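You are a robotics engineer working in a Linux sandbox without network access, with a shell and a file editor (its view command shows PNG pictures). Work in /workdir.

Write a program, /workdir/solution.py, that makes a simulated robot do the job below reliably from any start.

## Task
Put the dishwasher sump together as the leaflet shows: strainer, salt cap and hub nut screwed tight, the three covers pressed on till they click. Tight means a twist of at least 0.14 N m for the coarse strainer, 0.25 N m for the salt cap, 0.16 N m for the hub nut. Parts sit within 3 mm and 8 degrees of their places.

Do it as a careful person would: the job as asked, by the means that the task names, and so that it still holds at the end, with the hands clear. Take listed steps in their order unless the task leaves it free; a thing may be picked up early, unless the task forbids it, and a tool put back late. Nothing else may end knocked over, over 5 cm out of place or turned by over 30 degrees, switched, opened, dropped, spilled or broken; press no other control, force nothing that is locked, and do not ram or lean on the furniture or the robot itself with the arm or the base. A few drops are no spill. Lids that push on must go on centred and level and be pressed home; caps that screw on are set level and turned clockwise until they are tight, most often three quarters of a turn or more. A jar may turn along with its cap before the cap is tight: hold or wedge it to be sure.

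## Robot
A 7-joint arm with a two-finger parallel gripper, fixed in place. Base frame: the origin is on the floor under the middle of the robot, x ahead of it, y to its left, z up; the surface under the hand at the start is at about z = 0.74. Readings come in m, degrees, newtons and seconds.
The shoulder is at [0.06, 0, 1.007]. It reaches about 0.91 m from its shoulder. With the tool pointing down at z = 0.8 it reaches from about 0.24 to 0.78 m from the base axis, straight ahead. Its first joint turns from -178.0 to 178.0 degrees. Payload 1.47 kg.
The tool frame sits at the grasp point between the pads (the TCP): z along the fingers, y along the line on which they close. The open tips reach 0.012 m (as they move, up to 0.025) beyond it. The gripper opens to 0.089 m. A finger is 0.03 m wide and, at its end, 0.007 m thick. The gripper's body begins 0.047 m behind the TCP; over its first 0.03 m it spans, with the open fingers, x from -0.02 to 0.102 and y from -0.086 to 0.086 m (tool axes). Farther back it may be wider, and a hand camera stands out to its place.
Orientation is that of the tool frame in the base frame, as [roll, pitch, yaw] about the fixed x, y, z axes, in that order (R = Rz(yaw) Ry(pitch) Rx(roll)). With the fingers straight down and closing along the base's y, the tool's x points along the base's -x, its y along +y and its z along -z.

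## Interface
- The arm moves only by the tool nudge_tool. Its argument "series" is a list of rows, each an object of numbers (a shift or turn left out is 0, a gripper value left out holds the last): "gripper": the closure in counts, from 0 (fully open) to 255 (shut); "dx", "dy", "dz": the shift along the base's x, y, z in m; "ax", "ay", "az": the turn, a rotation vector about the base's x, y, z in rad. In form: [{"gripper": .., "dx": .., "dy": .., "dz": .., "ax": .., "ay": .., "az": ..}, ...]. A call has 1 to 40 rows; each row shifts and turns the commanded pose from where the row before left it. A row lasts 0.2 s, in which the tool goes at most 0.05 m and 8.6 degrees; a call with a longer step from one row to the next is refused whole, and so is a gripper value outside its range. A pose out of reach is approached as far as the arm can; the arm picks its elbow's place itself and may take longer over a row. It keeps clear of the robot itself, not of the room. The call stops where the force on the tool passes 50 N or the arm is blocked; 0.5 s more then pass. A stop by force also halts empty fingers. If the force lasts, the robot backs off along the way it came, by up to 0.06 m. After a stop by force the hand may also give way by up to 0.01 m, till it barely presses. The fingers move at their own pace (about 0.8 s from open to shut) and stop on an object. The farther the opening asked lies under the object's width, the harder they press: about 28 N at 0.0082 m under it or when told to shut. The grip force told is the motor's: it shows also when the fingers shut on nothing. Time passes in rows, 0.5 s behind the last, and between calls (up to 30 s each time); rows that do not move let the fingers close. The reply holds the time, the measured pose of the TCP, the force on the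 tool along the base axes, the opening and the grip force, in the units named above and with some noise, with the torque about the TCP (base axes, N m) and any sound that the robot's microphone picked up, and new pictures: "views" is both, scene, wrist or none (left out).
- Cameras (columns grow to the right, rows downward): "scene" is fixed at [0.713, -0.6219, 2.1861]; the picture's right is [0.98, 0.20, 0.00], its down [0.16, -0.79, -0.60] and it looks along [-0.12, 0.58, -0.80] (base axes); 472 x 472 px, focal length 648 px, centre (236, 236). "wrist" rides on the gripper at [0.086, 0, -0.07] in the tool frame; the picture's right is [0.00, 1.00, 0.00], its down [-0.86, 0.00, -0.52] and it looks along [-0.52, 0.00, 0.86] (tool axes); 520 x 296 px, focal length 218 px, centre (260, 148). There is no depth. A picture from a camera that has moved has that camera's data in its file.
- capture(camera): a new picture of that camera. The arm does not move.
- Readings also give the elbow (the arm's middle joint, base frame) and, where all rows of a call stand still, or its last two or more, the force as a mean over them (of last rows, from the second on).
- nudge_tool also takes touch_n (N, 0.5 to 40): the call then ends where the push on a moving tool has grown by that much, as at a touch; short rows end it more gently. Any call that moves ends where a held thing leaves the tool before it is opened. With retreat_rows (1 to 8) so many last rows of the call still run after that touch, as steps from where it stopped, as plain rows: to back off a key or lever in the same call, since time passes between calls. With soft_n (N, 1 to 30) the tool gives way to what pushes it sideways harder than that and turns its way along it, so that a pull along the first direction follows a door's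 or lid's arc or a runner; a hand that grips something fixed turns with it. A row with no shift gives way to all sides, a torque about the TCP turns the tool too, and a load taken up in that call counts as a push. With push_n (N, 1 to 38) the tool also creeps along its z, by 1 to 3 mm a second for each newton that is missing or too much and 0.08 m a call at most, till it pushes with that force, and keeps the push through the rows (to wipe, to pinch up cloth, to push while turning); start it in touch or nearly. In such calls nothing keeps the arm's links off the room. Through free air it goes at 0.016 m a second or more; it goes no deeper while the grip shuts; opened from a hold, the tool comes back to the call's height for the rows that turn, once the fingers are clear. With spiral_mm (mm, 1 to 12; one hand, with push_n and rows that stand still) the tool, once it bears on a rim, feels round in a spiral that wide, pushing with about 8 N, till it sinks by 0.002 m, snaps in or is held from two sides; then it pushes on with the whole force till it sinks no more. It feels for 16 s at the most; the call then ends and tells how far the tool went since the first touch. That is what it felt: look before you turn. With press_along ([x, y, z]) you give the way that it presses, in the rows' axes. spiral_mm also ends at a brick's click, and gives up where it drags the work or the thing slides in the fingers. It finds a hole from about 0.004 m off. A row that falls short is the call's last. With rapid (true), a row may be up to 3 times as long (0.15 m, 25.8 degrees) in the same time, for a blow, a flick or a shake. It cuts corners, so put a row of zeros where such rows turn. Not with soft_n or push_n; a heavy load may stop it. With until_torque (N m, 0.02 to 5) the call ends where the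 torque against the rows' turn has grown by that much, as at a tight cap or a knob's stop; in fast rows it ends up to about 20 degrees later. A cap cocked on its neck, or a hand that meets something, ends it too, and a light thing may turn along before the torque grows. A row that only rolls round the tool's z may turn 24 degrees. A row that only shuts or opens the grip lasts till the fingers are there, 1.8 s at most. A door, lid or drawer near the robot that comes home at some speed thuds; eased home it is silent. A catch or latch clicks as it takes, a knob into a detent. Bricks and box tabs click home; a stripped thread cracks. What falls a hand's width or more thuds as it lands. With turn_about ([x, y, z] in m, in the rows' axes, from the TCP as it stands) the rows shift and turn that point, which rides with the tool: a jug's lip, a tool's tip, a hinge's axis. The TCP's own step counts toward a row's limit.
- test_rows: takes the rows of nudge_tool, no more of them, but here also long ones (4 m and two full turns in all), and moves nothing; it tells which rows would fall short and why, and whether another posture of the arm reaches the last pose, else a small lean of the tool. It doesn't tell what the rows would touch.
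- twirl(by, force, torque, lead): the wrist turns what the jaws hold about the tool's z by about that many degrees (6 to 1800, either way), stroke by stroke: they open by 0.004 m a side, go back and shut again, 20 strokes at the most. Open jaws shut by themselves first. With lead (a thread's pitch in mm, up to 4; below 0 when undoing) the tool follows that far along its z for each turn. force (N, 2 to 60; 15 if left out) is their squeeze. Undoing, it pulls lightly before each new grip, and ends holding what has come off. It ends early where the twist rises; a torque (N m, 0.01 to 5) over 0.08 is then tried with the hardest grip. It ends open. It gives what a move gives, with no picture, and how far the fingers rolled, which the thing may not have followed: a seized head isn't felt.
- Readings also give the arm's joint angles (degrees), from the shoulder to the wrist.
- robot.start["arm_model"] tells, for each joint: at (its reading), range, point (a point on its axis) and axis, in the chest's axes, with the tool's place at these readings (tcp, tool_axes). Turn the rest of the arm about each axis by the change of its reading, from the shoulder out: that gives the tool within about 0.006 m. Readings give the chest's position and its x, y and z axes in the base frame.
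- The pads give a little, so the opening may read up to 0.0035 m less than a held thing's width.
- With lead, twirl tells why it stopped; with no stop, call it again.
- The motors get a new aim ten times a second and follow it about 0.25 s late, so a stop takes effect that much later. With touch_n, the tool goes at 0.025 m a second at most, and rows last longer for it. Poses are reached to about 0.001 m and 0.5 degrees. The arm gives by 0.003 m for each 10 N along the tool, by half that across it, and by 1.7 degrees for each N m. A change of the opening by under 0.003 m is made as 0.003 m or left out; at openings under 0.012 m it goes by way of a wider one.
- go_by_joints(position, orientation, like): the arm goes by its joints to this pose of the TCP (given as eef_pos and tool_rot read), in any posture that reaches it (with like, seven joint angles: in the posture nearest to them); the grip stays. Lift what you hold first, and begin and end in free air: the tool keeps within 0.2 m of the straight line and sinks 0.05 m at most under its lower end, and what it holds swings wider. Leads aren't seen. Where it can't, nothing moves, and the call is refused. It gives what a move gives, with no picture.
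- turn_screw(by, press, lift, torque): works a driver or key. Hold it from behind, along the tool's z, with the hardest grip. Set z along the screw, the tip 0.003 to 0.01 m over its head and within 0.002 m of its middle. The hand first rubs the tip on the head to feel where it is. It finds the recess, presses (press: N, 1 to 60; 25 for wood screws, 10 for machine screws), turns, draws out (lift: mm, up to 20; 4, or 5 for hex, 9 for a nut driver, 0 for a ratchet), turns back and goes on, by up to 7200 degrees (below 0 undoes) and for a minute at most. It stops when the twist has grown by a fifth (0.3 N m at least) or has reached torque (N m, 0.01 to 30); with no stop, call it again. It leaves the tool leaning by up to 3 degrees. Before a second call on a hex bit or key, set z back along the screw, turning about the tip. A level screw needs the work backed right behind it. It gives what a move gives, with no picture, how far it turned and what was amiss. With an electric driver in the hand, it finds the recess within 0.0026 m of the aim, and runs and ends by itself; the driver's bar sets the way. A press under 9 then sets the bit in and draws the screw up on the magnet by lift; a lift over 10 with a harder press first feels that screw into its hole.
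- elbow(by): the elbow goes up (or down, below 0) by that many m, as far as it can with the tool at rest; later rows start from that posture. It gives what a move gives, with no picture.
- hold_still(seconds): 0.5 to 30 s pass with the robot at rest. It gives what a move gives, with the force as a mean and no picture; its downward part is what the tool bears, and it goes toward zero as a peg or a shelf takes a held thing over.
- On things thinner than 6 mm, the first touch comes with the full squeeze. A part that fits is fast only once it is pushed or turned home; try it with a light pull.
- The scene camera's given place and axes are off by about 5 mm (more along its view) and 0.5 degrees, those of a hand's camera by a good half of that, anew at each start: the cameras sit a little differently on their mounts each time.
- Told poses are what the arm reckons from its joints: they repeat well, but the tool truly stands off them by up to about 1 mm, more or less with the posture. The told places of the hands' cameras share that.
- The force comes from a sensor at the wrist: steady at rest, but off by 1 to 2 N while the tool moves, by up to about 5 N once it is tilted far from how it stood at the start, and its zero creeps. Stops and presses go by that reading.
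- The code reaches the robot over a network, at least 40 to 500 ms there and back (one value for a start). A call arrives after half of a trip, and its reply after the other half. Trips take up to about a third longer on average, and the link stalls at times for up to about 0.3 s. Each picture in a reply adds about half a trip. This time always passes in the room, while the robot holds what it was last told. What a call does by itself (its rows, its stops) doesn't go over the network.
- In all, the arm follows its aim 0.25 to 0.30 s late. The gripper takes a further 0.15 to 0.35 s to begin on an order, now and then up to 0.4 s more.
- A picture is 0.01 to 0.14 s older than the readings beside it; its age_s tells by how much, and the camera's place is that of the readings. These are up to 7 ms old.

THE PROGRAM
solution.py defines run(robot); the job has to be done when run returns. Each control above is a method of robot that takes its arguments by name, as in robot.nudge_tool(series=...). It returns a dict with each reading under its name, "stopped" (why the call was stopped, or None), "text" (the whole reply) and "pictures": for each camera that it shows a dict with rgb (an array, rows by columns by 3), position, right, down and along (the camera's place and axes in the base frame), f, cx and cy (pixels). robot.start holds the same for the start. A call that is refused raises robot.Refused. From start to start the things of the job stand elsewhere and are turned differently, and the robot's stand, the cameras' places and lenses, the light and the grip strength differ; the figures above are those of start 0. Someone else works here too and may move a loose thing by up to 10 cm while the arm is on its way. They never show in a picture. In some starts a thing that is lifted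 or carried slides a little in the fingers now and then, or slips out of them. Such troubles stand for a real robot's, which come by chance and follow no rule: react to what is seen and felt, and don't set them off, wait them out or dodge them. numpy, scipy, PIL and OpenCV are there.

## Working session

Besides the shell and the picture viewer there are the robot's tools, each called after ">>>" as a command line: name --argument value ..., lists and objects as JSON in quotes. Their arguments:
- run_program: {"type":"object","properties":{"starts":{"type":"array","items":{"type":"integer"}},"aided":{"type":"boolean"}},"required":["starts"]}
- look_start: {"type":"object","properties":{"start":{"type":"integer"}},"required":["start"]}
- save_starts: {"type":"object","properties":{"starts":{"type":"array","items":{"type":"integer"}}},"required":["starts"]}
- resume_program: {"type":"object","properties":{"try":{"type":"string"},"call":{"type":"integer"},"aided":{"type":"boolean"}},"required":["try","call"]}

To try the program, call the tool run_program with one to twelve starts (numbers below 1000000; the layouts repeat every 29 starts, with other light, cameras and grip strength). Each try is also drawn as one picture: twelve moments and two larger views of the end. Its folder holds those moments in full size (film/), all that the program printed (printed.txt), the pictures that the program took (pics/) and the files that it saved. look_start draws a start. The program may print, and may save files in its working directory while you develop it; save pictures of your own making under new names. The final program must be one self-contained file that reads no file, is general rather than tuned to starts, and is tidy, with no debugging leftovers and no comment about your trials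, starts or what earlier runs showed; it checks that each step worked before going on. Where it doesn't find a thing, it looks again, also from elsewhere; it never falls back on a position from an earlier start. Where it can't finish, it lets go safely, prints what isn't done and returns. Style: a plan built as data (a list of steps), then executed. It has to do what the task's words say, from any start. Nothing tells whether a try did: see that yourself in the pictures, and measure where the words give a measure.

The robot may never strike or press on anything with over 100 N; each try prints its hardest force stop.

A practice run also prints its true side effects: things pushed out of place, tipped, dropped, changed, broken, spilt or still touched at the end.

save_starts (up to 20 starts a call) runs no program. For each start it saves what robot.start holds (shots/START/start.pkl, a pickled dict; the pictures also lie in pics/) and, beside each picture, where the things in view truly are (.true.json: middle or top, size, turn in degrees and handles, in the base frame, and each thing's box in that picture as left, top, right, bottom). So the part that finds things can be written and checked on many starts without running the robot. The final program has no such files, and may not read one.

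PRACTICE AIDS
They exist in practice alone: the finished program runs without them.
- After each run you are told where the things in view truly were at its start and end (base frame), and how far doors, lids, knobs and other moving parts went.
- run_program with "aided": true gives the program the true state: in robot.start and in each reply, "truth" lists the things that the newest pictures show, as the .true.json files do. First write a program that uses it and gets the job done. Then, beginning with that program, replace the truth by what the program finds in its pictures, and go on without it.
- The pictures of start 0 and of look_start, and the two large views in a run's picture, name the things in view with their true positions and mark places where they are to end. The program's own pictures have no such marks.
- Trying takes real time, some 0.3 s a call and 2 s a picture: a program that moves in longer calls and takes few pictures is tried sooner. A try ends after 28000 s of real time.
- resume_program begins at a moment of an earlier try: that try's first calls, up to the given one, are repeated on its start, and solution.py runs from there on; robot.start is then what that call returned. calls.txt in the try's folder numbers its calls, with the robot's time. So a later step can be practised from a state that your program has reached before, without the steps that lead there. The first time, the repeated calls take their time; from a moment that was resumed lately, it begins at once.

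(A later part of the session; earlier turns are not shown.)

```bash
cd /workdir && cat src/j_scout.py src/i_pilot.py src/e_arm.py
```

```text
# ------------------------------------------------------------------ looking

class Scout:
    """Looks for the things and keeps the bench up to date."""
    STATIONS = [(0.2, -0.15), (0.42, -0.15), (0.44, 0.07), (0.24, 0.07), (-0.24, 0.07), (-0.46, 0.07), (-0.44, -0.15), (-0.2, -0.15)]
    SURE, LIKELY = 0.42, 0.33

    def __init__(self, arm, bench, pilot):
        self.arm, self.chain, self.bench, self.pilot = arm, arm.chain, bench, pilot
        self.sights = {}

    def over(self, point, distance=0.32):
        return self.arm.gazing(point, distance, self.chain.bearing(point), 31)

    def look_from(self, pose):
        self.pilot.travel(pose, None if self.pilot.part else 0.004)
        return self.arm.view()

    def find_sump(self):
        """Tries the places that the scene picture suggests, and then all round."""
        arm, bench = self.arm, self.bench
        guesses = plate_guesses(arm.view("scene"), self.chain)
        around = [self.chain.shoulder * [1, 1, 0] + turn(Z, bearing) @ [0.5, 0, TABLE + Sump.PLATE] for bearing in (0, 30, 60, 90, -30, -60, -90)]
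        arm.shift(Z * max(0, 1.03 - arm.pose.p[2]), opening=0.004)
        for guess in guesses + around:
            station = self.over(guess)
            angles = self.chain.solve(station)
            if angles is not None and arm.swing(station, angles) and (pose := sump_in(arm.view(), bench.sump, guess)):
                bench.sump_pose, bench.leaflet = pose, pose @ Pose(0.17 * Y)
                return
        raise Stuck("the sump is nowhere to be seen")

    def calibrate(self):
        """Learns the hand camera's colour cast and true seat from the sump."""
        arm, bench, view = self.arm, self.bench, self.arm.view()
        plate = bench.sump_pose.out(grid(span(0.14, 0.01), span(0.095, 0.01), [Sump.PLATE]))
        arm.optics.grey = np.median(view.look_up(view.rgb, view.project(plate))[view.shows(plate)], 0)
        views, middle = [arm.view()], bench.sump_pose.out([0, -0.01, 0.04])
        for aside in (-115, 0, 115):
            views.append(self.look_from(arm.gazing(middle, 0.26, self.chain.bearing(middle) + aside, 8 if aside else 15, 10)))
            start = Pose(np.array([*bench.sump_pose.p[:2], TABLE]), bench.sump_pose.R)
            bench.sump_pose = fit(views, bench.sump, start, (10, 10, 0.3, 0, 0, 5), reaches=(6, 5, 4, 3, 3, 2, 2, 1.5, 1.5), optics=arm.optics)
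        #DEV trace('sump', bench.sump_pose.p * 1000, heading(bench.sump_pose.R[:, 0]), arm.optics.seat.p * 1000)
        return views

    def survey(self, parts):
        """Finds the sump, the boards, the leaflet and the parts."""
        bench = self.bench
        #DEV if RESUME: return
        self.find_sump()
        views = self.calibrate() + self.look_all_over()
        bench.boards, bench.leaflet = boards_in(views, bench.sump_pose), leaflet_in(views, bench.sump_pose)
        table = self.whole_table()
        for part in sorted(parts, key=lambda part: -np.hypot(*part.paint.rich)):
            self.pick_out(part, views, table[~bench.on_plate(table)])

    def look_all_over(self):
        return [self.look_from(self.over(self.bench.sump_pose.out([x, y, 0]))) for x, y in self.STATIONS]

    def look_about(self, spot, distance=0.3):
        aside = np.cross(Z, self.chain.outward(spot))
        return [self.look_from(self.over(spot + side * aside, distance)) for side in (0.08, -0.08)]

    def whole_table(self):
        return self.bench.sump_pose.out(grid(span(0.68, 0.004), span(0.28, 0.004) + 0.02, [0.0]))

    def pick_out(self, part, views, points):
        """Notes where the views show the part, and tells whether they do."""
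        merit, pose = self.bench.locate(part, views, points, 0.004)
        #DEV trace('seen', part.name, merit, pose and pose.p * 1000, pose and pose.tilt)
        if merit > self.SURE:
            self.bench.poses[part], self.sights[part] = pose, facing(views, pose.p, 3)
        return merit > self.SURE

    def is_still_there(self, part, view):
        """Checks the part's pose against a new picture, and refines it."""
        old = self.bench.poses[part]
        merit, pose = self.bench.refined(part, [view], old, expected=True)
        #DEV trace('close look', part.name, merit, (pose.p - old.p) * 1000, pose.tilt, old.tilt)
        if merit < self.LIKELY or np.linalg.norm((pose.out(part.shape.middle) - old.out(part.shape.middle)) * [1, 1, 0.6]) > 4 * MM:
            self.bench.misses.append((part, old.p))
            return False
        if pose.tilt > 1 or old.tilt > 1:
            pose = self.bench.refined(part, [view] * 2 + self.sights.get(part, []), old, expected=True)[1]
        self.bench.poses[part] = pose
        return True

    def seek(self, part):
        """Looks for a part that is not where it was: first near by, then all over the table."""
        old = self.bench.poses.pop(part, None)
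        if old is not None:
            spot = np.array([*old.p[:2], TABLE])
            views = self.look_about(spot)
            self.bench.follow_boards(views)
            if self.pick_out(part, views, spot + flat_grid(0.16, 0.004)):
                return
        if not self.pick_out(part, self.look_about(self.bench.sump_pose.p) + self.look_all_over(), self.whole_table()):
            raise Setback("it is not to be seen")

    def gauge(self, carried=False):
        """Measures how the held part sits in the hand, and tells whether it has slid there on the way."""
        pilot, view = self.pilot, self.arm.view()
        shape, tool, load = pilot.part.shape, view.tool, pilot.load
        if shape.hub is not shape:
            load = search([view], shape, [load @ Pose(np.zeros(3), turn(Z, yaw)) for yaw in span(36, 1.5)], np.zeros((1, 3)), 0.5 * MM)[0][1]
        leeway = (0.5, 0.3, 1, 3, 3, 0) if pilot.part.soft else (0.3, 0.3, 1, 0, 1, 3) if carried else (1.5, 0.3, 0.4, 0, 1, 3)
        pose = other = fit([view], shape, load, leeway, tool.R, reaches=(5, 4, 3, 2, 1.5, 1.5))
        if carried:
            pads = tool @ Pose(Z * (tip_reach(pilot.hold.width) - 0.008))
            turned = [pads @ Pose(np.zeros(3), turn(Y, pitch)) @ pads.inverse() @ load for pitch in span(30, 5)]
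            rough = search([view], shape, turned, grid(span(0.012, MM), [0], span(0.012, MM) + 0.006) @ tool.R.T, 0.5 * MM)
            other = max((fit([view], shape, way, (3, 0.3, 3, 0, 5, 5), tool.R) for _, way in rough[:3]), key=lambda way: agreement([view], shape, way))
        slid = agreement([view], shape, other) > 1.3 * agreement([view], shape, pose) + 0.1
        #DEV trace('gauge', pilot.part.name, *[x for q in (pose, other)[:1 + carried] for x in (agreement([view], shape, q), tool.into(q.p) * 1000 - pilot.hold.pose.p * 1000, np.degrees(rotation_vector((tool.inverse() @ q).R @ pilot.hold.pose.R.T)))], 'SLID' * bool(slid))
        #DEV keep('gauge', name=pilot.part.name, before=pilot.load, after=pose, other=other)
        pilot.hold = Hold(tool.inverse() @ (other if slid else pose), pilot.hold.width)
        return slid

    def clear_view(self):
        """The present view, without what the tower and the loose parts hide of the sump."""
        bench, pilot, view = self.bench, self.pilot, self.arm.view()
        caps = [shape for shape, _ in bench.sump.caps.values()]
        in_the_way = [(part.shape, pose) for part, pose in bench.poses.items() if part.shape not in caps]
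        in_the_way += [(bench.sump.posts[-1][1], bench.seat("tower"))] + ([(pilot.part.shape, pilot.load)] if pilot.part else [])
        for shape, pose in in_the_way:
            if view.camera.into(pose.out(shape.middle))[2] > 0.03:
                view.cover(pose.out(shape.hull))
        return view

    def sight_sump(self):
        """Follows the sump as it creeps over the table, and tells whether the present view bears its place out."""
        bench, view = self.bench, self.clear_view()
        fits = [fit([view], bench.sump, bench.sump_pose, (1.5, 1.5, 0, 0, 0, 0.5), reaches=reaches) for reaches in ((2, 1.5, 1.5), (7, 6, 4, 3, 2, 1.5, 1.5))]
        merit, pose = max(((agreement([view], bench.sump, pose, 0.1), pose) for pose in fits), key=lambda item: item[0])
        #DEV trace('sump now', merit, (pose.p - bench.sump_pose.p) * 1000, wrap(heading(pose.R[:, 0]) - heading(bench.sump_pose.R[:, 0])))
        #DEV keep('sump', before=bench.sump_pose, after=pose)
        if merit > self.SURE:
            bench.move_sump(pose)
        return merit > self.SURE

    def check_sump(self):
        """Looks at the sump as a whole, and finds it again if it has been moved."""
        bench = self.bench
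        for spot in ([0, -0.04, 0], [0.15, -0.04, 0], [-0.15, -0.04, 0]):
            self.pilot.travel(self.over(bench.sump_pose.out(spot), 0.32))
            if self.sight_sump():
                return
            if pose := sump_in(self.arm.view(), bench.sump, bench.sump_pose.p):
                bench.move_sump(Pose(np.array([*pose.p[:2], TABLE]), pose.R))
        if not self.sight_sump():
            raise Setback("the sump is not to be seen")

    def on_seat(self, part, views, seat, heights):
        """How the part sits on its seat at one of these heights, or None if the views do not show it there."""
        known = self.bench.poses[part]
        level = Pose(seat.p, swing(known.axis, Z) @ known.R)
        poses = [level @ Pose(np.zeros(3), turn(Z, yaw)) for yaw in ((0,) if part.shape.hub is part.shape else span(90, 4))]
        poses += [Pose(seat.p, turn(Z, yaw) @ turn(X, tilt)) for tilt in (12, 23) * part.soft for yaw in range(0, 360, 20)]
        shape = self.bench.showing(part, level)
        _, pose = search(views, shape, poses, heights[:, None] * Z, 0.3 * MM)[0]
        pose = fit(views, shape, pose, (1, 1, 1, 4, 4, 5))
        #DEV trace('ON SEAT', part.name, self.bench.merit(part, views, pose, True), self.bench.merit(part, views, pose), seat.into(pose.p) * 1000, pose.tilt)
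        return pose if self.bench.merit(part, views, pose, expected=True) > self.LIKELY else None


# ------------------------------------------------------------------ getting about

class Pilot:
    """Takes the hand, and the part that it holds, clear over the things on the bench."""
    OVER_ALL = TABLE + 0.095

    def __init__(self, arm, bench):
        self.arm, self.chain, self.bench = arm, arm.chain, bench
        self.part = self.hold = None

    @property
    def load(self):
        """Where the held part is."""
        return self.arm.pose @ self.hold.pose

    def outline(self, opening):
        balls = hand_balls(opening)
        if self.part:
            hull = self.hold.pose.out(self.part.shape.hull[::3])
            balls = np.vstack([balls, np.column_stack([hull, 0 * hull[:, 0]])])
        return balls

    def is_clear(self, start, end, outline):
        """Whether the arm stays well over everything as its joints go from start to end."""
        for angles in np.linspace(start, end, 3 + int(np.abs(end - start).max() / 4)):
            tool = self.chain.forward(angles)[0]
            balls = np.vstack([placed(outline, tool.p, tool.R), self.chain.spheres(angles)])
            if (balls[:, 2] - balls[:, 3]).min() < self.OVER_ALL or self.bench.room(balls, self.part) < 0.025:
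                return False
        return True

    def raised(self, pose, height):
        """The pose at no less than this height; the higher, the farther in from the leaflet."""
        if pose.p[2] >= height:
            return pose
        inward = max(0.0, self.chain.radius(pose.p) - np.interp(height, [0.92, 1.04], [0.9, 0.55]))
        return self.chain.within_reach(pose.shifted(Z * (height - pose.p[2]) - inward * self.chain.outward(pose.p)))

    def travel(self, goal, opening=None, like=None):
        """Goes up no higher than it must, across by the joints, and down to the goal, in a posture like the given one."""
        arm, angles = self.arm, self.chain.solve(goal, like, plain=like is None)
        if angles is None:
            raise Setback("that is out of reach")
        outline = self.outline(arm.opening)
        for height in np.arange(0.85, 1.15, 0.015):
            start, end = self.raised(arm.aim, height), self.raised(goal, height)
            ends = self.chain.solve(start, arm.joints, plain=False), self.chain.solve(end, angles)
            if ends[0] is not None and ends[1] is not None and self.is_clear(*ends, outline):
                #DEV trace('travel', goal.p * 1000, 'at', height)
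                there = (start is arm.aim or arm.follow([start])) and arm.swing(end, ends[1]) and arm.follow([goal], opening, look=True)
                if not there:
                    raise Setback(f"the arm stopped on its way ({arm.stopped})")
                return
        raise Setback("there is no free way")

# ------------------------------------------------------------------ the arm

class Chain:
    """The arm's joints, from the model that the robot gives of itself."""

    def __init__(self, start):
        model = start["arm_model"]
        chest = Pose(np.array(start["chest position"], float), np.array(start["chest axes"], float).T)
        self.rest, self.points, self.axes = np.array(model["at"]), chest.out(model["point"]), unit(np.array(model["axis"]) @ chest.R.T)
        self.tool = told_pose(start)
        self.limits = np.array(model["range"], float).T + np.outer([1, -1], [5, 5, 25, 5, 25, 8, 25])
        self.shoulder, elbow, wrist = self.points[[1, 3, 5]]
        self.stretch = np.linalg.norm(elbow - self.shoulder) + np.linalg.norm(wrist - elbow)
        behind = self.tool.into(wrist)
        self.wrist_back, self.wrist_side = -behind[2], np.hypot(behind[0], behind[1])

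    def bearing(self, point):
        return heading(point - self.shoulder)

    def outward(self, points):
        return unit((points - self.shoulder) * [1, 1, 0])

    def radius(self, points):
        return np.linalg.norm((points - self.shoulder)[..., :2], axis=-1)

    def slack(self, p, z):
        """How much farther the arm could stretch or fold with the TCP at p and the fingers along z; below 0 is out of reach."""
        out = self.outward(p - self.wrist_back * z)
        wrist = p - self.wrist_back * z - self.wrist_side * unit(out - (out * z).sum(-1, keepdims=True) * z)
        away = np.linalg.norm(wrist - self.shoulder, axis=-1)
        return np.minimum(self.stretch - 0.006 - away, np.minimum(away - 0.17, self.radius(wrist) - 0.14))

    def within_reach(self, pose):
        """The pose, drawn in or pushed out till the arm reaches it with ease."""
        out, shifts = self.outward(pose.p), span(0.3, 0.005)
        fine = self.slack(pose.p + shifts[:, None] * out, pose.axis) > 0.004
        fine &= self.radius(pose.p) + shifts > 0.25
        return pose.shifted(out * shifts[np.argmin(np.abs(shifts) + ~fine)])

    def forward(self, angles):
        """The tool's pose, and each joint's place and axis."""
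        moved, points, axes = Pose(np.zeros(3)), [], []
        for point, axis, change in zip(self.points, self.axes, angles - self.rest):
            points.append(moved.out(point))
            axes.append(moved.R @ axis)
            R = turn(axis, change)
            moved = moved @ Pose(point - R @ point, R)
        return moved @ self.tool, np.array(points), np.array(axes)

    def roll(self, p, R):
        """The last joint's angle in the plain posture, roughly."""
        x, z = R[..., 0], R[..., 2]
        level, out = x + x[..., 2:] / np.maximum(1 - z[..., 2:], 1e-6) * (z - Z), self.outward(p - self.wrist_back * z)
        return wrap(np.degrees(np.arctan2(out[..., 1], out[..., 0]) - np.arctan2(level[..., 1], level[..., 0])))

    def solve(self, pose, angles=None, plain=True):
        """Joint angles for the pose, or None: in the plain posture with the elbow up, or else next to the given ones."""
        if angles is None:
            angles = np.array([self.bearing(pose.p - self.wrist_back * pose.axis), 15, 0, 100, 0, 70, self.roll(pose.p, pose.R)])
        for k in range(60):
            tool, points, axes = self.forward(angles)
            error = np.concatenate([pose.p - tool.p, 0.2 * rotation_vector(pose.R @ tool.R.T)])
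            if k >= 25 * plain and np.linalg.norm(error) < 0.3 * MM:
                return angles
            J = np.vstack([np.cross(axes, tool.p - points).T, 0.2 * axes.T])
            pull = -np.radians(angles) * [0, 0, 0.3, 0, 0.06, 0, 0.02] * (plain and k < 20)
            step = pull + J.T @ np.linalg.solve(J @ J.T + 5e-5 * np.eye(6), error - J @ pull)
            angles = np.clip(angles + np.degrees(step) / max(1, np.abs(step).max() / 0.3), *self.limits)
        return None

    def spheres(self, angles):
        """Balls (x, y, z, radius) that hold the forearm and the wrist."""
        _, points, _ = self.forward(angles)
        centres = [points[3] + (points[5] - points[3]) * t for t in (0.5, 0.7, 0.85, 1)] + [(points[5] + points[6]) / 2]
        return np.column_stack([centres, np.full(5, 0.055)])


def told_pose(reply):
    return Pose(np.array(reply["eef_pos"], float), Rotation.from_euler("xyz", reply["tool_rot"], degrees=True).as_matrix())


def straight(start, end, step):
    turned = rotation_vector(end.R @ start.R.T)
    n = int(max(1, np.ceil(np.linalg.norm(end.p - start.p) / step), np.ceil(np.degrees(np.linalg.norm(turned)) / 7.5)))
    return [Pose(start.p + (end.p - start.p) * k / n, spin(turned * k / n) @ start.R) for k in range(1, n + 1)]


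class Arm:
    """The robot's controls, in terms of poses of the tool."""
    FULL = 0.0888
    EYE = np.array([0.087, 0, -0.071])
    GAZE = unit(np.array([-0.517, 0, 0.856]))

    def __init__(self, robot):
        self.robot, self.chain, self.optics = robot, Chain(robot.start), Optics()
        self.sounds = []
        self.note(robot.start)
        self.aim, self.asked = self.pose, self.opening

    def note(self, reply):
        self.reply, self.pose, self.joints = reply, told_pose(reply), np.array(reply["joint angles"], float)
        self.force = np.array(reply.get("mean force", reply["contact_force"]), float)
        self.opening, self.grip, self.stopped = reply["gripper_width"], reply["grasp_force"], reply["stopped"]
        self.sounds += [reply["heard"]] if reply.get("heard") else []

    @property
    def holds_something(self):
        return self.asked == 0 and self.opening > 5 * MM and self.grip > 8

    def view(self, camera="wrist"):
        """The picture that came with the last reply, or else a new one."""
        if camera not in self.reply.get("pictures", {}):
            self.send([{}], self.aim, views=camera)
        picture = self.reply["pictures"][camera]
        return View(picture, self.optics, self.pose, self.opening) if camera == "wrist" else View(picture, Optics())

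    def send(self, rows, goal, **options):
        """Runs the rows, and tells whether they led to the goal."""
        self.note(self.robot.nudge_tool(series=rows, **options))
        give = 4 * MM + 0.9 * MM * np.linalg.norm(self.force)
        there = np.linalg.norm(self.pose.p - goal.p) < give and twist_between(self.pose, goal) < 3 and not self.stopped
        self.aim = goal if there and "push_n" not in options else self.pose
        return there

    def follow(self, poses, opening=None, step=0.045, look=False, **options):
        """Goes through the poses in straight lines, and tells whether it got to the last one."""
        path = [self.aim]
        for pose in poses:
            path += straight(path[-1], pose, step)
        rows = [dict(zip(("dx", "dy", "dz", "ax", "ay", "az"), map(float, [*(b.p - a.p), *rotation_vector(b.R @ a.R.T)])))
                for a, b in zip(path, path[1:])]
        if opening is not None and opening != self.asked:
            rows[0]["gripper"] = self.counts(opening)
        while len(rows) > 38:
            if not self.send(rows[:38], path[38], **options):
                return False
            rows, path = rows[38:], path[38:]
        return self.send(rows + [{}, {}], path[-1], **options, **({"views": "wrist"} if look else {}))

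    def swing(self, pose, angles):
        """Goes to the pose by the joints, in stages if need be, and tells whether it got there."""
        orientation = Rotation.from_matrix(pose.R).as_euler("xyz", degrees=True).tolist()
        try:
            self.note(self.robot.go_by_joints(position=pose.p.tolist(), orientation=orientation, like=angles.tolist()))
        except self.robot.Refused:
            half = (self.joints + angles) / 2
            return np.abs(angles - half).max() > 12 and self.swing(self.chain.forward(half)[0], half) and self.swing(pose, angles)
        self.aim = self.pose if self.stopped else pose
        return not self.stopped

    def counts(self, opening):
        self.asked = opening
        return int(np.clip(round((0.0893 - opening) / 0.00035), 0, 255))

    def fingers(self, opening, look=False):
        self.send([{"gripper": self.counts(opening)}, {}, {}], self.aim, **({"views": "wrist"} if look else {}))

    def shift(self, way, **options):
        return self.follow([self.aim.shifted(way)], **options)

    def twirl(self, **options):
        self.note(self.robot.twirl(**options))
        self.aim, self.asked = self.pose, self.opening

    def gazing(self, point, distance, yaw, lean=0.0, raised=0.0):
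        """A pose from which the hand camera sees the point at this distance, raised degrees above the picture's middle."""
        R = tool_axes(yaw, lean)
        return self.chain.within_reach(Pose(point - R @ (self.EYE + distance * turn(Y, raised) @ self.GAZE), R))
```

```bash
cd /workdir && cat src/b_shapes.py src/c_parts.py src/f_bench.py
```

```text
# ------------------------------------------------------------------ shapes
# A shape gives, in its own frame, its distance to points and the edges that an eye sees of it:
# rows of point, tangent, weight and polarity (1: brighter inside a ring, -1: outside, 0: unknown).

def edge_rows(points, tangents, weight=1.0, polarity=0.0):
    n = len(points)
    return np.column_stack([points, np.broadcast_to(tangents, (n, 3)), np.full(n, weight), np.full(n, polarity)])


def ring_edges(radius, z, weight=1.0, polarity=0.0, centre=(0, 0), pitch=2.5 * MM):
    a = np.linspace(0, 2 * np.pi, max(12, int(2 * np.pi * radius / pitch)), endpoint=False)
    c, s, zero = np.cos(a), np.sin(a), np.zeros_like(a)
    points = np.column_stack([centre[0] + radius * c, centre[1] + radius * s, zero + z])
    return edge_rows(points, np.column_stack([-s, c, zero]), weight, polarity)


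def line_edges(a, b, weight=1.0, polarity=0.0, pitch=2.5 * MM):
    a, b = np.asarray(a, float), np.asarray(b, float)
    n = max(1, int(np.linalg.norm(b - a) / pitch))
    return edge_rows(a + (np.arange(n)[:, None] + 0.5) / n * (b - a), unit(b - a), weight, polarity)


def outline_edges(corners, weight=1.0, polarity=0.0, pitch=2.5 * MM):
    return np.vstack([line_edges(a, b, weight, polarity, pitch) for a, b in zip(corners, np.roll(corners, -1, 0))])


def rectangle(half_x, half_y, z):
    return np.array([[-half_x, -half_y, z], [half_x, -half_y, z], [half_x, half_y, z], [-half_x, half_y, z]])


def box_distance(points, low, high):
    d = np.maximum(np.asarray(low) - points, points - np.asarray(high))
    return np.linalg.norm(np.maximum(d, 0), axis=-1) + np.minimum(d.max(-1), 0)


class Lathe:
    """A body of revolution about z. Its profile runs from the foot, round the outside, to the top."""
    CELL, PAD = 0.25 * MM, 40 * MM
    least_tilt = 9

    def __init__(self, profile, rings=(), skin_from=0, vanes=None):
        self.profile = np.array(profile, float) * MM
        self.radius, self.height = self.profile.max(0)
        self.middle, self.foot = Z * self.height / 2, self.profile[self.profile[:, 1] == 0, 0].max()
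        self.hub, self.thin, self.extent = self, bool(self.height < 6 * MM), np.hypot(self.radius, self.height / 2)
        rims = np.vstack([self.profile, np.reshape(vanes or (), (-1, 2)) * MM])
        self.hull = np.vstack([ring_edges(r, z, pitch=4 * MM)[:, :3] for r, z in rims if r > 0.4 * self.radius or not z])
        self.rings = np.vstack([ring_edges(r * MM, z * MM, *more) for r, z, *more in rings] or [np.zeros((0, 8))])
        size = np.array([self.height + 2 * self.PAD, 2 * (self.radius + self.PAD)]) / self.CELL
        solid = np.zeros(size.astype(int), np.uint8)
        for side in (1, -1):
            corners = (self.profile * [side, 1] + [self.radius + self.PAD, self.PAD]) / self.CELL
            cv2.fillPoly(solid, [corners.round().astype(np.int32)], 1)
        self.field = (cv2.distanceTransform(1 - solid, cv2.DIST_L2, 5) - cv2.distanceTransform(solid, cv2.DIST_L2, 5)) * self.CELL
        inside = np.random.default_rng(0).uniform([-self.radius, -self.radius, skin_from * MM], [self.radius, self.radius, self.height], (1500, 3))
        self.skin = inside[Lathe.distance(self, inside) < -1.2 * MM][:20]

    def distance(self, points):
        r, z = np.hypot(points[..., 0], points[..., 1]), points[..., 2]
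        row = np.clip((z + self.PAD) / self.CELL + 0.5, 0, self.field.shape[0] - 1).astype(int)
        column = np.minimum((r + self.radius + self.PAD) / self.CELL + 0.5, self.field.shape[1] - 1).astype(int)
        return np.maximum(self.field[row, column], np.maximum(r - self.radius, np.abs(z - self.height / 2) - self.height / 2))

    def limbs(self, eye):
        """The lines along which the flanks turn away from the eye."""
        lines = [np.zeros((0, 8))]
        for (r0, z0), (r1, z1) in zip(self.profile, self.profile[1:]):
            if z1 - z0 < 5 * MM:
                continue
            cosine = (r0 + (r1 - r0) / (z1 - z0) * (eye[2] - z0)) / max(np.hypot(eye[0], eye[1]), 1e-9)
            if abs(cosine) < 1:
                for side in (1, -1):
                    a = np.arctan2(eye[1], eye[0]) + side * np.arccos(cosine)
                    out = np.array([np.cos(a), np.sin(a), 0])
                    lines.append(line_edges(r0 * out + z0 * Z, r1 * out + z1 * Z))
        return np.vstack(lines)

    def in_sight(self, points, eye):
        steps = np.array([1.5, 3, 5, 7.5, 10, 13, 16, 20, 24, 28, 33, 38, 44, 50])[:, None, None] * MM
        return self.distance(points + steps * unit(eye - points)).min(0) > -0.55 * MM

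    def edges(self, eye):
        rows = np.vstack([self.rings, self.limbs(eye)])
        return rows[self.in_sight(rows[:, :3], eye)]

    def topples(self):
        """The tilts, other than upright, at which it can lie."""
        outline = np.vstack([self.profile, self.profile * [-1, 1]])
        outline = outline[ConvexHull(outline).vertices]
        sides = np.roll(outline, -1, 0) - outline
        most = 180 if len(self.profile) > 4 else 90
        return [tilt for side in sides if np.linalg.norm(side) > 12 * MM and 45 < (tilt := heading(side) % 360) <= most]


class Ball(Lathe):
    least_tilt = 180

    def __init__(self, radius):
        super().__init__([(radius * np.sin(a), radius * (1 - np.cos(a))) for a in np.linspace(0, np.pi, 13)])

    def edges(self, eye):
        away = np.linalg.norm(eye - self.middle)
        rows = ring_edges(self.radius * np.sqrt(1 - (self.radius / away) ** 2), self.radius ** 2 / away, pitch=1.5 * MM)
        R = swing(Z, unit(eye - self.middle))
        return np.column_stack([rows[:, :3] @ R.T + self.middle, rows[:, 3:6] @ R.T, rows[:, 6:]])


class Winged(Lathe):
    """A hub with two tapered wings along x; a wing is (root x, half width, tip x, half width, bottom, top)."""
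    least_tilt = 2.5

    def __init__(self, profile, rings, wing):
        super().__init__(profile, rings)
        self.wing = x0, w0, x1, w1, bottom, top = np.array(wing, float) * MM
        lines = [line_edges([i * x0, j * w0, top], [i * x1, j * w1, top], pitch=5 * MM) for i in (1, -1) for j in (1, -1)]
        for i in (1, -1):
            tip = ring_edges(w1, top, centre=(i * x1, 0))
            lines.append(tip[i * tip[:, 0] > x1])
        self.outline, self.hub, self.extent = np.vstack(lines), Lathe(profile, rings), x1 + w1
        self.hull = np.vstack([self.hull, self.outline[:, :3], self.outline[:, :3] - Z * (top - bottom)])
        self.skin = grid(np.linspace(x0, x1, 5), [-5 * MM, 5 * MM], [top])
        self.skin = np.vstack([self.skin, self.skin * [-1, 1, 1]])

    def distance(self, points):
        x0, w0, x1, w1, bottom, top = self.wing
        x = np.abs(points[..., 0])
        flat = np.hypot(x - np.clip(x, x0, x1), points[..., 1]) - np.interp(x, [x0, x1], [w0, w1])
        wing = np.maximum(flat, np.maximum(bottom - points[..., 2], points[..., 2] - top))
        return np.minimum(super().distance(points), np.maximum(wing, 0.6 * x0 - x))

    def edges(self, eye):
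        return np.vstack([super().edges(eye), self.outline])


class Board:
    """A parts board with its knobs, each (x, y, radius, height): a nest for the ball, or pegs for the rings."""
    HALF, THICK = (0.12, 0.14), 0.012
    NEST, PEGS = [(-80, -95, 12, 5)], [(-75.4, -95, 26, 9), (-75.4, -95, 21, 12), (7.7, -95, 16, 9), (7.7, 0, 13, 9)]

    def __init__(self, knobs=()):
        self.knobs = np.reshape(knobs, (-1, 4)) * MM

    def distance(self, points):
        d = box_distance(points, [-self.HALF[0], -self.HALF[1], -0.02], [*self.HALF, self.THICK])
        for x, y, radius, height in self.knobs:
            d = np.minimum(d, np.maximum(np.hypot(points[..., 0] - x, points[..., 1] - y) - radius, points[..., 2] - self.THICK - height))
        return d

    def edges(self, eye):
        return outline_edges(rectangle(*self.HALF, self.THICK), pitch=10 * MM)


class Leaflet:
    """A card that leans back on its stand; the origin is in the middle of its lower edge."""
    HALF, DEPTH, HEIGHT, LEAN = 0.21, 0.193, 0.265, 28.0

    def distance(self, points):
        face = turn(X, -self.LEAN) @ -Y
        return np.maximum(box_distance(points, [-self.HALF, 0, 0], [self.HALF, self.DEPTH, self.HEIGHT]), points @ face)

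    def edges(self, eye):
        top = np.array([0, np.tan(np.radians(self.LEAN)), 1]) * self.HEIGHT
        corners = np.array([-self.HALF * X, self.HALF * X, self.HALF * X + top, -self.HALF * X + top])
        return outline_edges(corners, polarity=1, pitch=10 * MM)


class Sump:
    """The plate with its collars and its tower; the origin is on the table under its middle."""
    HALF, PLATE, BEVEL = (0.15, 0.105), 0.038, 0.0072
    SEATS = {"filter": (-100, -50), "pump": (0, -58), "salt": (100, -50), "valve": (-100, 60), "float": (100, 60), "tower": (0, 35)}
    COLLARS = {"filter": (28.5, 26, 13), "pump": (23.8, 21.5, 6), "salt": (21.5, 18.7, 15.2), "valve": (13.2, 10.7, 8), "float": (21.9, 19.7, 6)}
    PINS = {"pump": 21, "float": 30}
    TOWER = [(0, 0), (20, 0), (15, 63.5), (8, 63.5), (8, 88), (6, 94), (5, 104), (0, 104)]

    def __init__(self):
        self.caps = {}
        self.posts = [(name, Lathe([(i, 0), (o, 0), (o, h), (i, h)])) for name, (o, i, h) in self.COLLARS.items()]
        self.posts += [(name, Lathe([(0, 0), (3, 0), (3, h), (0, h)])) for name, h in self.PINS.items()]
        self.posts.append(("tower", Lathe(self.TOWER)))

    def seat(self, name):
        return np.array([*self.SEATS[name], 0]) * MM + Z * self.PLATE

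    def distance(self, points):
        d = box_distance(points, [-self.HALF[0], -self.HALF[1], 0], [*self.HALF, self.PLATE])
        near = d < 0.15
        close = points[near]
        d[near] = np.min([d[near]] + [post.distance(close - self.seat(name)) for name, post in self.posts], 0)
        return d

    def edges(self, eye):
        """Where the plate's round edges turn out of sight, the rims of the open collars, and the caps that are fast on the others."""
        rows = []
        for out in (X, Y, -X, -Y):
            along = np.cross(Z, out) * (self.HALF[bool(out[0])] - 0.012)
            centre = out * (self.HALF[bool(out[1])] - self.BEVEL) + Z * (self.PLATE - self.BEVEL)
            normal = unit(out * (eye - centre)[2] - Z * ((eye - centre) @ out))
            if normal[2] > -0.03:
                brink = centre + normal * (self.BEVEL - 0.4 * MM)
                rows.append(line_edges(brink - along, brink + along, 0.7, pitch=6 * MM))
        for name, (outer, inner, height) in self.COLLARS.items():
            if name in self.caps:
                shape, foot = self.caps[name]
                rows.append(shape.edges(eye - foot) + [*foot, 0, 0, 0, 0, 0])
            else:
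                x, y, z = self.seat(name) + Z * height * MM
                rows += [ring_edges(outer * MM, z, 1, 1, (x, y), 4 * MM), ring_edges(inner * MM, z, 1, -1, (x, y), 4 * MM)]
        return np.vstack(rows)


# ------------------------------------------------------------------ the parts

@dataclass(frozen=True)
class Paint:
    """A range of colours: from a pale to a rich tint, each as (warm, green), and of brightness against the sump's."""
    pale: tuple
    rich: tuple
    spread: float
    darkest: float = 0.15
    brightest: float = 9.0

    def likeness(self, colour):
        along, tint = np.float32(self.rich) - np.float32(self.pale), colour[..., 1:] - np.float32(self.pale)
        off = tint - np.clip(tint @ along / (along @ along), 0, 1)[..., None] * along
        bright = np.minimum(colour[..., 0] / self.darkest, self.brightest / colour[..., 0])
        return np.exp(-(off[..., 0] ** 2 + off[..., 1] ** 2) / self.spread ** 2) * np.clip(4 * bright - 3, 0, 1)


@dataclass(eq=False)
class Part:
    """Its bands are where the fingers may take it, as (radius, from z, to z). Sunk is what shows of it on its seat."""
    name: str
    shape: Lathe
    paint: Paint
    bands: list
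    soft: bool = False
    sunk: Lathe = None


def tube(outer, inner, height):
    rings = [(outer - 0.2, height), (outer, 0.5, 0.6), (inner, height - 0.2), (inner, 0.6, 0.4)]
    return Lathe([(inner, 0), (outer, 0), (outer, height), (inner, height)], rings)


def cap(outer, top, height, foot=0.6, **more):
    return Lathe([(0, 0), (outer, 0), (outer, height), (0, height)], [(top, height - 0.1), (outer - 0.3, 0.6, foot)], **more)


WOOD = Paint((0.42, 0), (0.7, 0), 0.05, 0.5)
IMPELLER = Part("pump impeller",
                Lathe([(4.4, 0), (20, 0), (20, 2.7), (8.4, 2.7), (8.4, 24), (4.4, 24)],
                      [(19.5, 0.5, 0.5), (19.9, 2.7, 0.6), (8.4, 24, 2), (4.9, 23.6, 3)], vanes=(19.5, 13)),
                Paint((0.04, 0), (0.28, 0), 0.04, 0.55), [(8.4, 13, 24)])
FLOAT = Part("flood float", tube(18, 4.3, 22), Paint((0.95, -0.02), (1.9, -0.04), 0.12), [(18, 0, 22)])
BALL = Part("valve ball", Ball(10), Paint((0.75, 0.17), (1.8, 0.41), 0.09), [(10, 9, 11)])
PUMP_COVER = Part("pump cover", cap(28.5, 27.1, 31), Paint((0, 0), (0.4, 0), 0.07, 0.05, 0.8), [(28.5, 0, 31)])
DOME = Part("float dome", cap(26.7, 26.2, 40, 0.25, skin_from=36), Paint((0, 0.033), (0.19, -0.001), 0.018, 0.8), [(26.5, 8, 40)])
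VALVE_CAP = Part("valve cap", cap(18, 16.6, 28), Paint((0.55, -0.3), (1.4, -0.78), 0.14), [(18, 0, 28)])
SEAL = Part("salt cap seal", tube(28, 22.3, 4), Paint((0, 0), (0.7, 0), 0.08, 0.05, 0.7), [], soft=True)
MESH = Part("mesh filter", tube(25, 21.9, 38), Paint((0, 0), (0.27, 0), 0.05, 0.25, 1.5), [(25, 8, 38)])
SALT_CAP = Part("salt cap", cap(28, 27.2, 22), Paint((-0.02, 0.18), (-0.04, 0.6), 0.11), [(28, 0, 22)])
STRAINER = Part("coarse strainer",
                Lathe([(0, 0), (20.5, 0), (20.5, 38), (25, 38), (25, 42), (16.7, 42), (16.7, 56), (0, 56)],
                      [(20.4, 0.3), (16, 0), (24.9, 38, 0.6), (24.8, 41.7), (14.4, 55.8), (16.7, 42, 0.3)]),
                Paint((-0.22, 0.19), (-0.9, 0.72), 0.14, 0.05), [(16.7, 42, 56), (20.5, 0, 38)],
                sunk=Lathe([(0, 0), (25, 0), (25, 42), (16.7, 42), (16.7, 56), (0, 56)], [(24.8, 41.7), (14.4, 55.8), (16.7, 42, 0.3)], skin_from=38))
BEARING = Part("bearing ring", tube(19, 9, 5), Paint((0, 0), (0.2, 0), 0.04, 1.6), [(19, 0, 5)])
SPRAY_ARM = Part("spray arm", Winged([(9, 0), (22, 0), (22, 18), (9, 18)], [(21.9, 17.8, 0.6), (9, 17.9, 2)], (22, 16.3, 118, 10, 6, 15.5)),
                 Paint((-0.04, 0), (0.035, 0), 0.025, 0.9), [(22, 0, 18)])
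WASHER = Part("thrust washer", tube(15, 8.4, 3), Paint((0.7, 0.11), (2.1, 0.4), 0.07), [(15, 0, 3)])
NUT = Part("hub nut", cap(18, 16.6, 20), Paint((-0.3, 0.04), (-1.0, 0.12), 0.11), [(18, 0, 20)])
#DEV PARTS = [IMPELLER, FLOAT, BALL, PUMP_COVER, DOME, VALVE_CAP, SEAL, MESH, SALT_CAP, STRAINER, BEARING, SPRAY_ARM, WASHER, NUT]

# ------------------------------------------------------------------ finding the furniture

def rectangles_in(inside, around, half, step):
    """Where a map of likeness shows a rectangle, as (score, row, column, yaw), the best first."""
    size = 2 * round(0.24 / step) + 1
    scores = []
    for yaw in range(0, 180, 5):
        d = (np.abs(flat_grid(0.24, step) @ turn(Z, yaw))[:, :2] - half).max(1).reshape(size, size)
        core, rim = (m / m.sum() for m in (d < 0, (d > 0.005) & (d < 0.04)))
        scores.append(cv2.filter2D(inside, -1, core - rim) + cv2.filter2D(around, -1, rim))
    best, yaws = np.max(scores, 0), 5 * np.argmax(scores, 0)
    peaks = np.argwhere(best == ndimage.maximum_filter(best, round(0.2 / step)))
    return sorted(((best[i, j], i, j, yaws[i, j]) for i, j in peaks), reverse=True)


def plate_guesses(view, chain):
    """Places where the scene picture shows a grey plate of the sump's size, the likeliest first."""
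    points = flat_grid(0.9, 0.01).reshape(181, 181, 3) + [*chain.shoulder[:2], TABLE + Sump.PLATE]
    light = view.rgb.mean(2) + 4
    tint = np.log(view.rgb + 4) - np.log(light)[..., None]
    colourful = np.linalg.norm(tint - np.median(tint[light > np.percentile(light, 60)], 0), axis=2)
    light /= np.percentile(light, 75)
    grey = np.interp(colourful, [0.23, 0.33], [1, 0]) * np.interp(light, [0.25, 0.35, 0.7, 0.85], [0, 1, 1, 0])
    grey, pale = (view.look_up(m * view.open, view.project(points)) for m in (grey, np.interp(light, [0.65, 0.85], [0, 0.3])))
    found = [points[i, j] for score, i, j, _ in rectangles_in(grey, pale, Sump.HALF, 0.01) if score > 0.25]
    return [point for point in found if 0.35 < chain.radius(point) < 0.75][:3]


def sump_in(view, sump, near):
    """The sump's pose in a picture from above, or None."""
    poses = [Pose(np.array([near[0], near[1], TABLE]), turn(Z, yaw)) for yaw in range(0, 360, 4)]
    rough = search([view], sump, poses, flat_grid(0.15, 0.005), play=2 * MM)
    fits = [fit([view], sump, pose, (10, 10, 3, 0, 0, 4)) for _, pose in rough[:10]]
    best = max(fits, key=lambda pose: agreement([view], sump, pose))
    return best if agreement([view], sump, best) > 0.5 else None


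def board_near(views, board, rough):
    poses = [rough @ Pose(np.zeros(3), turn(Z, yaw)) for yaw in span(8, 1)]
    _, pose = search(views, board, poses, flat_grid(0.03, 0.002), 1.5 * MM)[0]
    return fit(views, board, pose, (4, 4, 0, 0, 0, 2), reaches=(3, 2, 2, 1.5))


def boards_in(views, sump_pose):
    """The two boards, as (Board, pose); the one with the pegs is on the right."""
    points = flat_grid(0.8, 0.008) + [*sump_pose.p[:2], TABLE + Board.THICK]
    wood = tinted(views, WOOD, np.zeros((1, 3)), points).reshape(201, 201)
    boards = []
    for score, i, j, yaw in rectangles_in(wood, 0 * wood, Board.HALF, 0.008)[:2]:
        if score > 0.3:
            middle, yaw = points[201 * i + j] - Z * Board.THICK, yaw + 180 * (turn(Z, yaw)[:, 0] @ sump_pose.R[:, 0] < 0)
            board = Board(Board.PEGS if sump_pose.into(middle)[0] > 0 else Board.NEST)
            boards.append((board, board_near(views, board, Pose(middle, turn(Z, yaw)))))
    return boards


def leaflet_in(views, sump_pose):
    """The pose of the leaflet, which stands behind the sump."""
    poses = [sump_pose @ Pose(0.2 * Y, turn(Z, yaw)) for yaw in span(12, 1.5)]
    rough = search(views, Leaflet(), poses, flat_grid(0.07, 0.004), 2 * MM)
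    fits = [fit(views, Leaflet(), pose, (8, 8, 2, 1, 0, 2)) for _, pose in rough[:4]]
    return max(fits, key=lambda pose: agreement(views, Leaflet(), pose))
```

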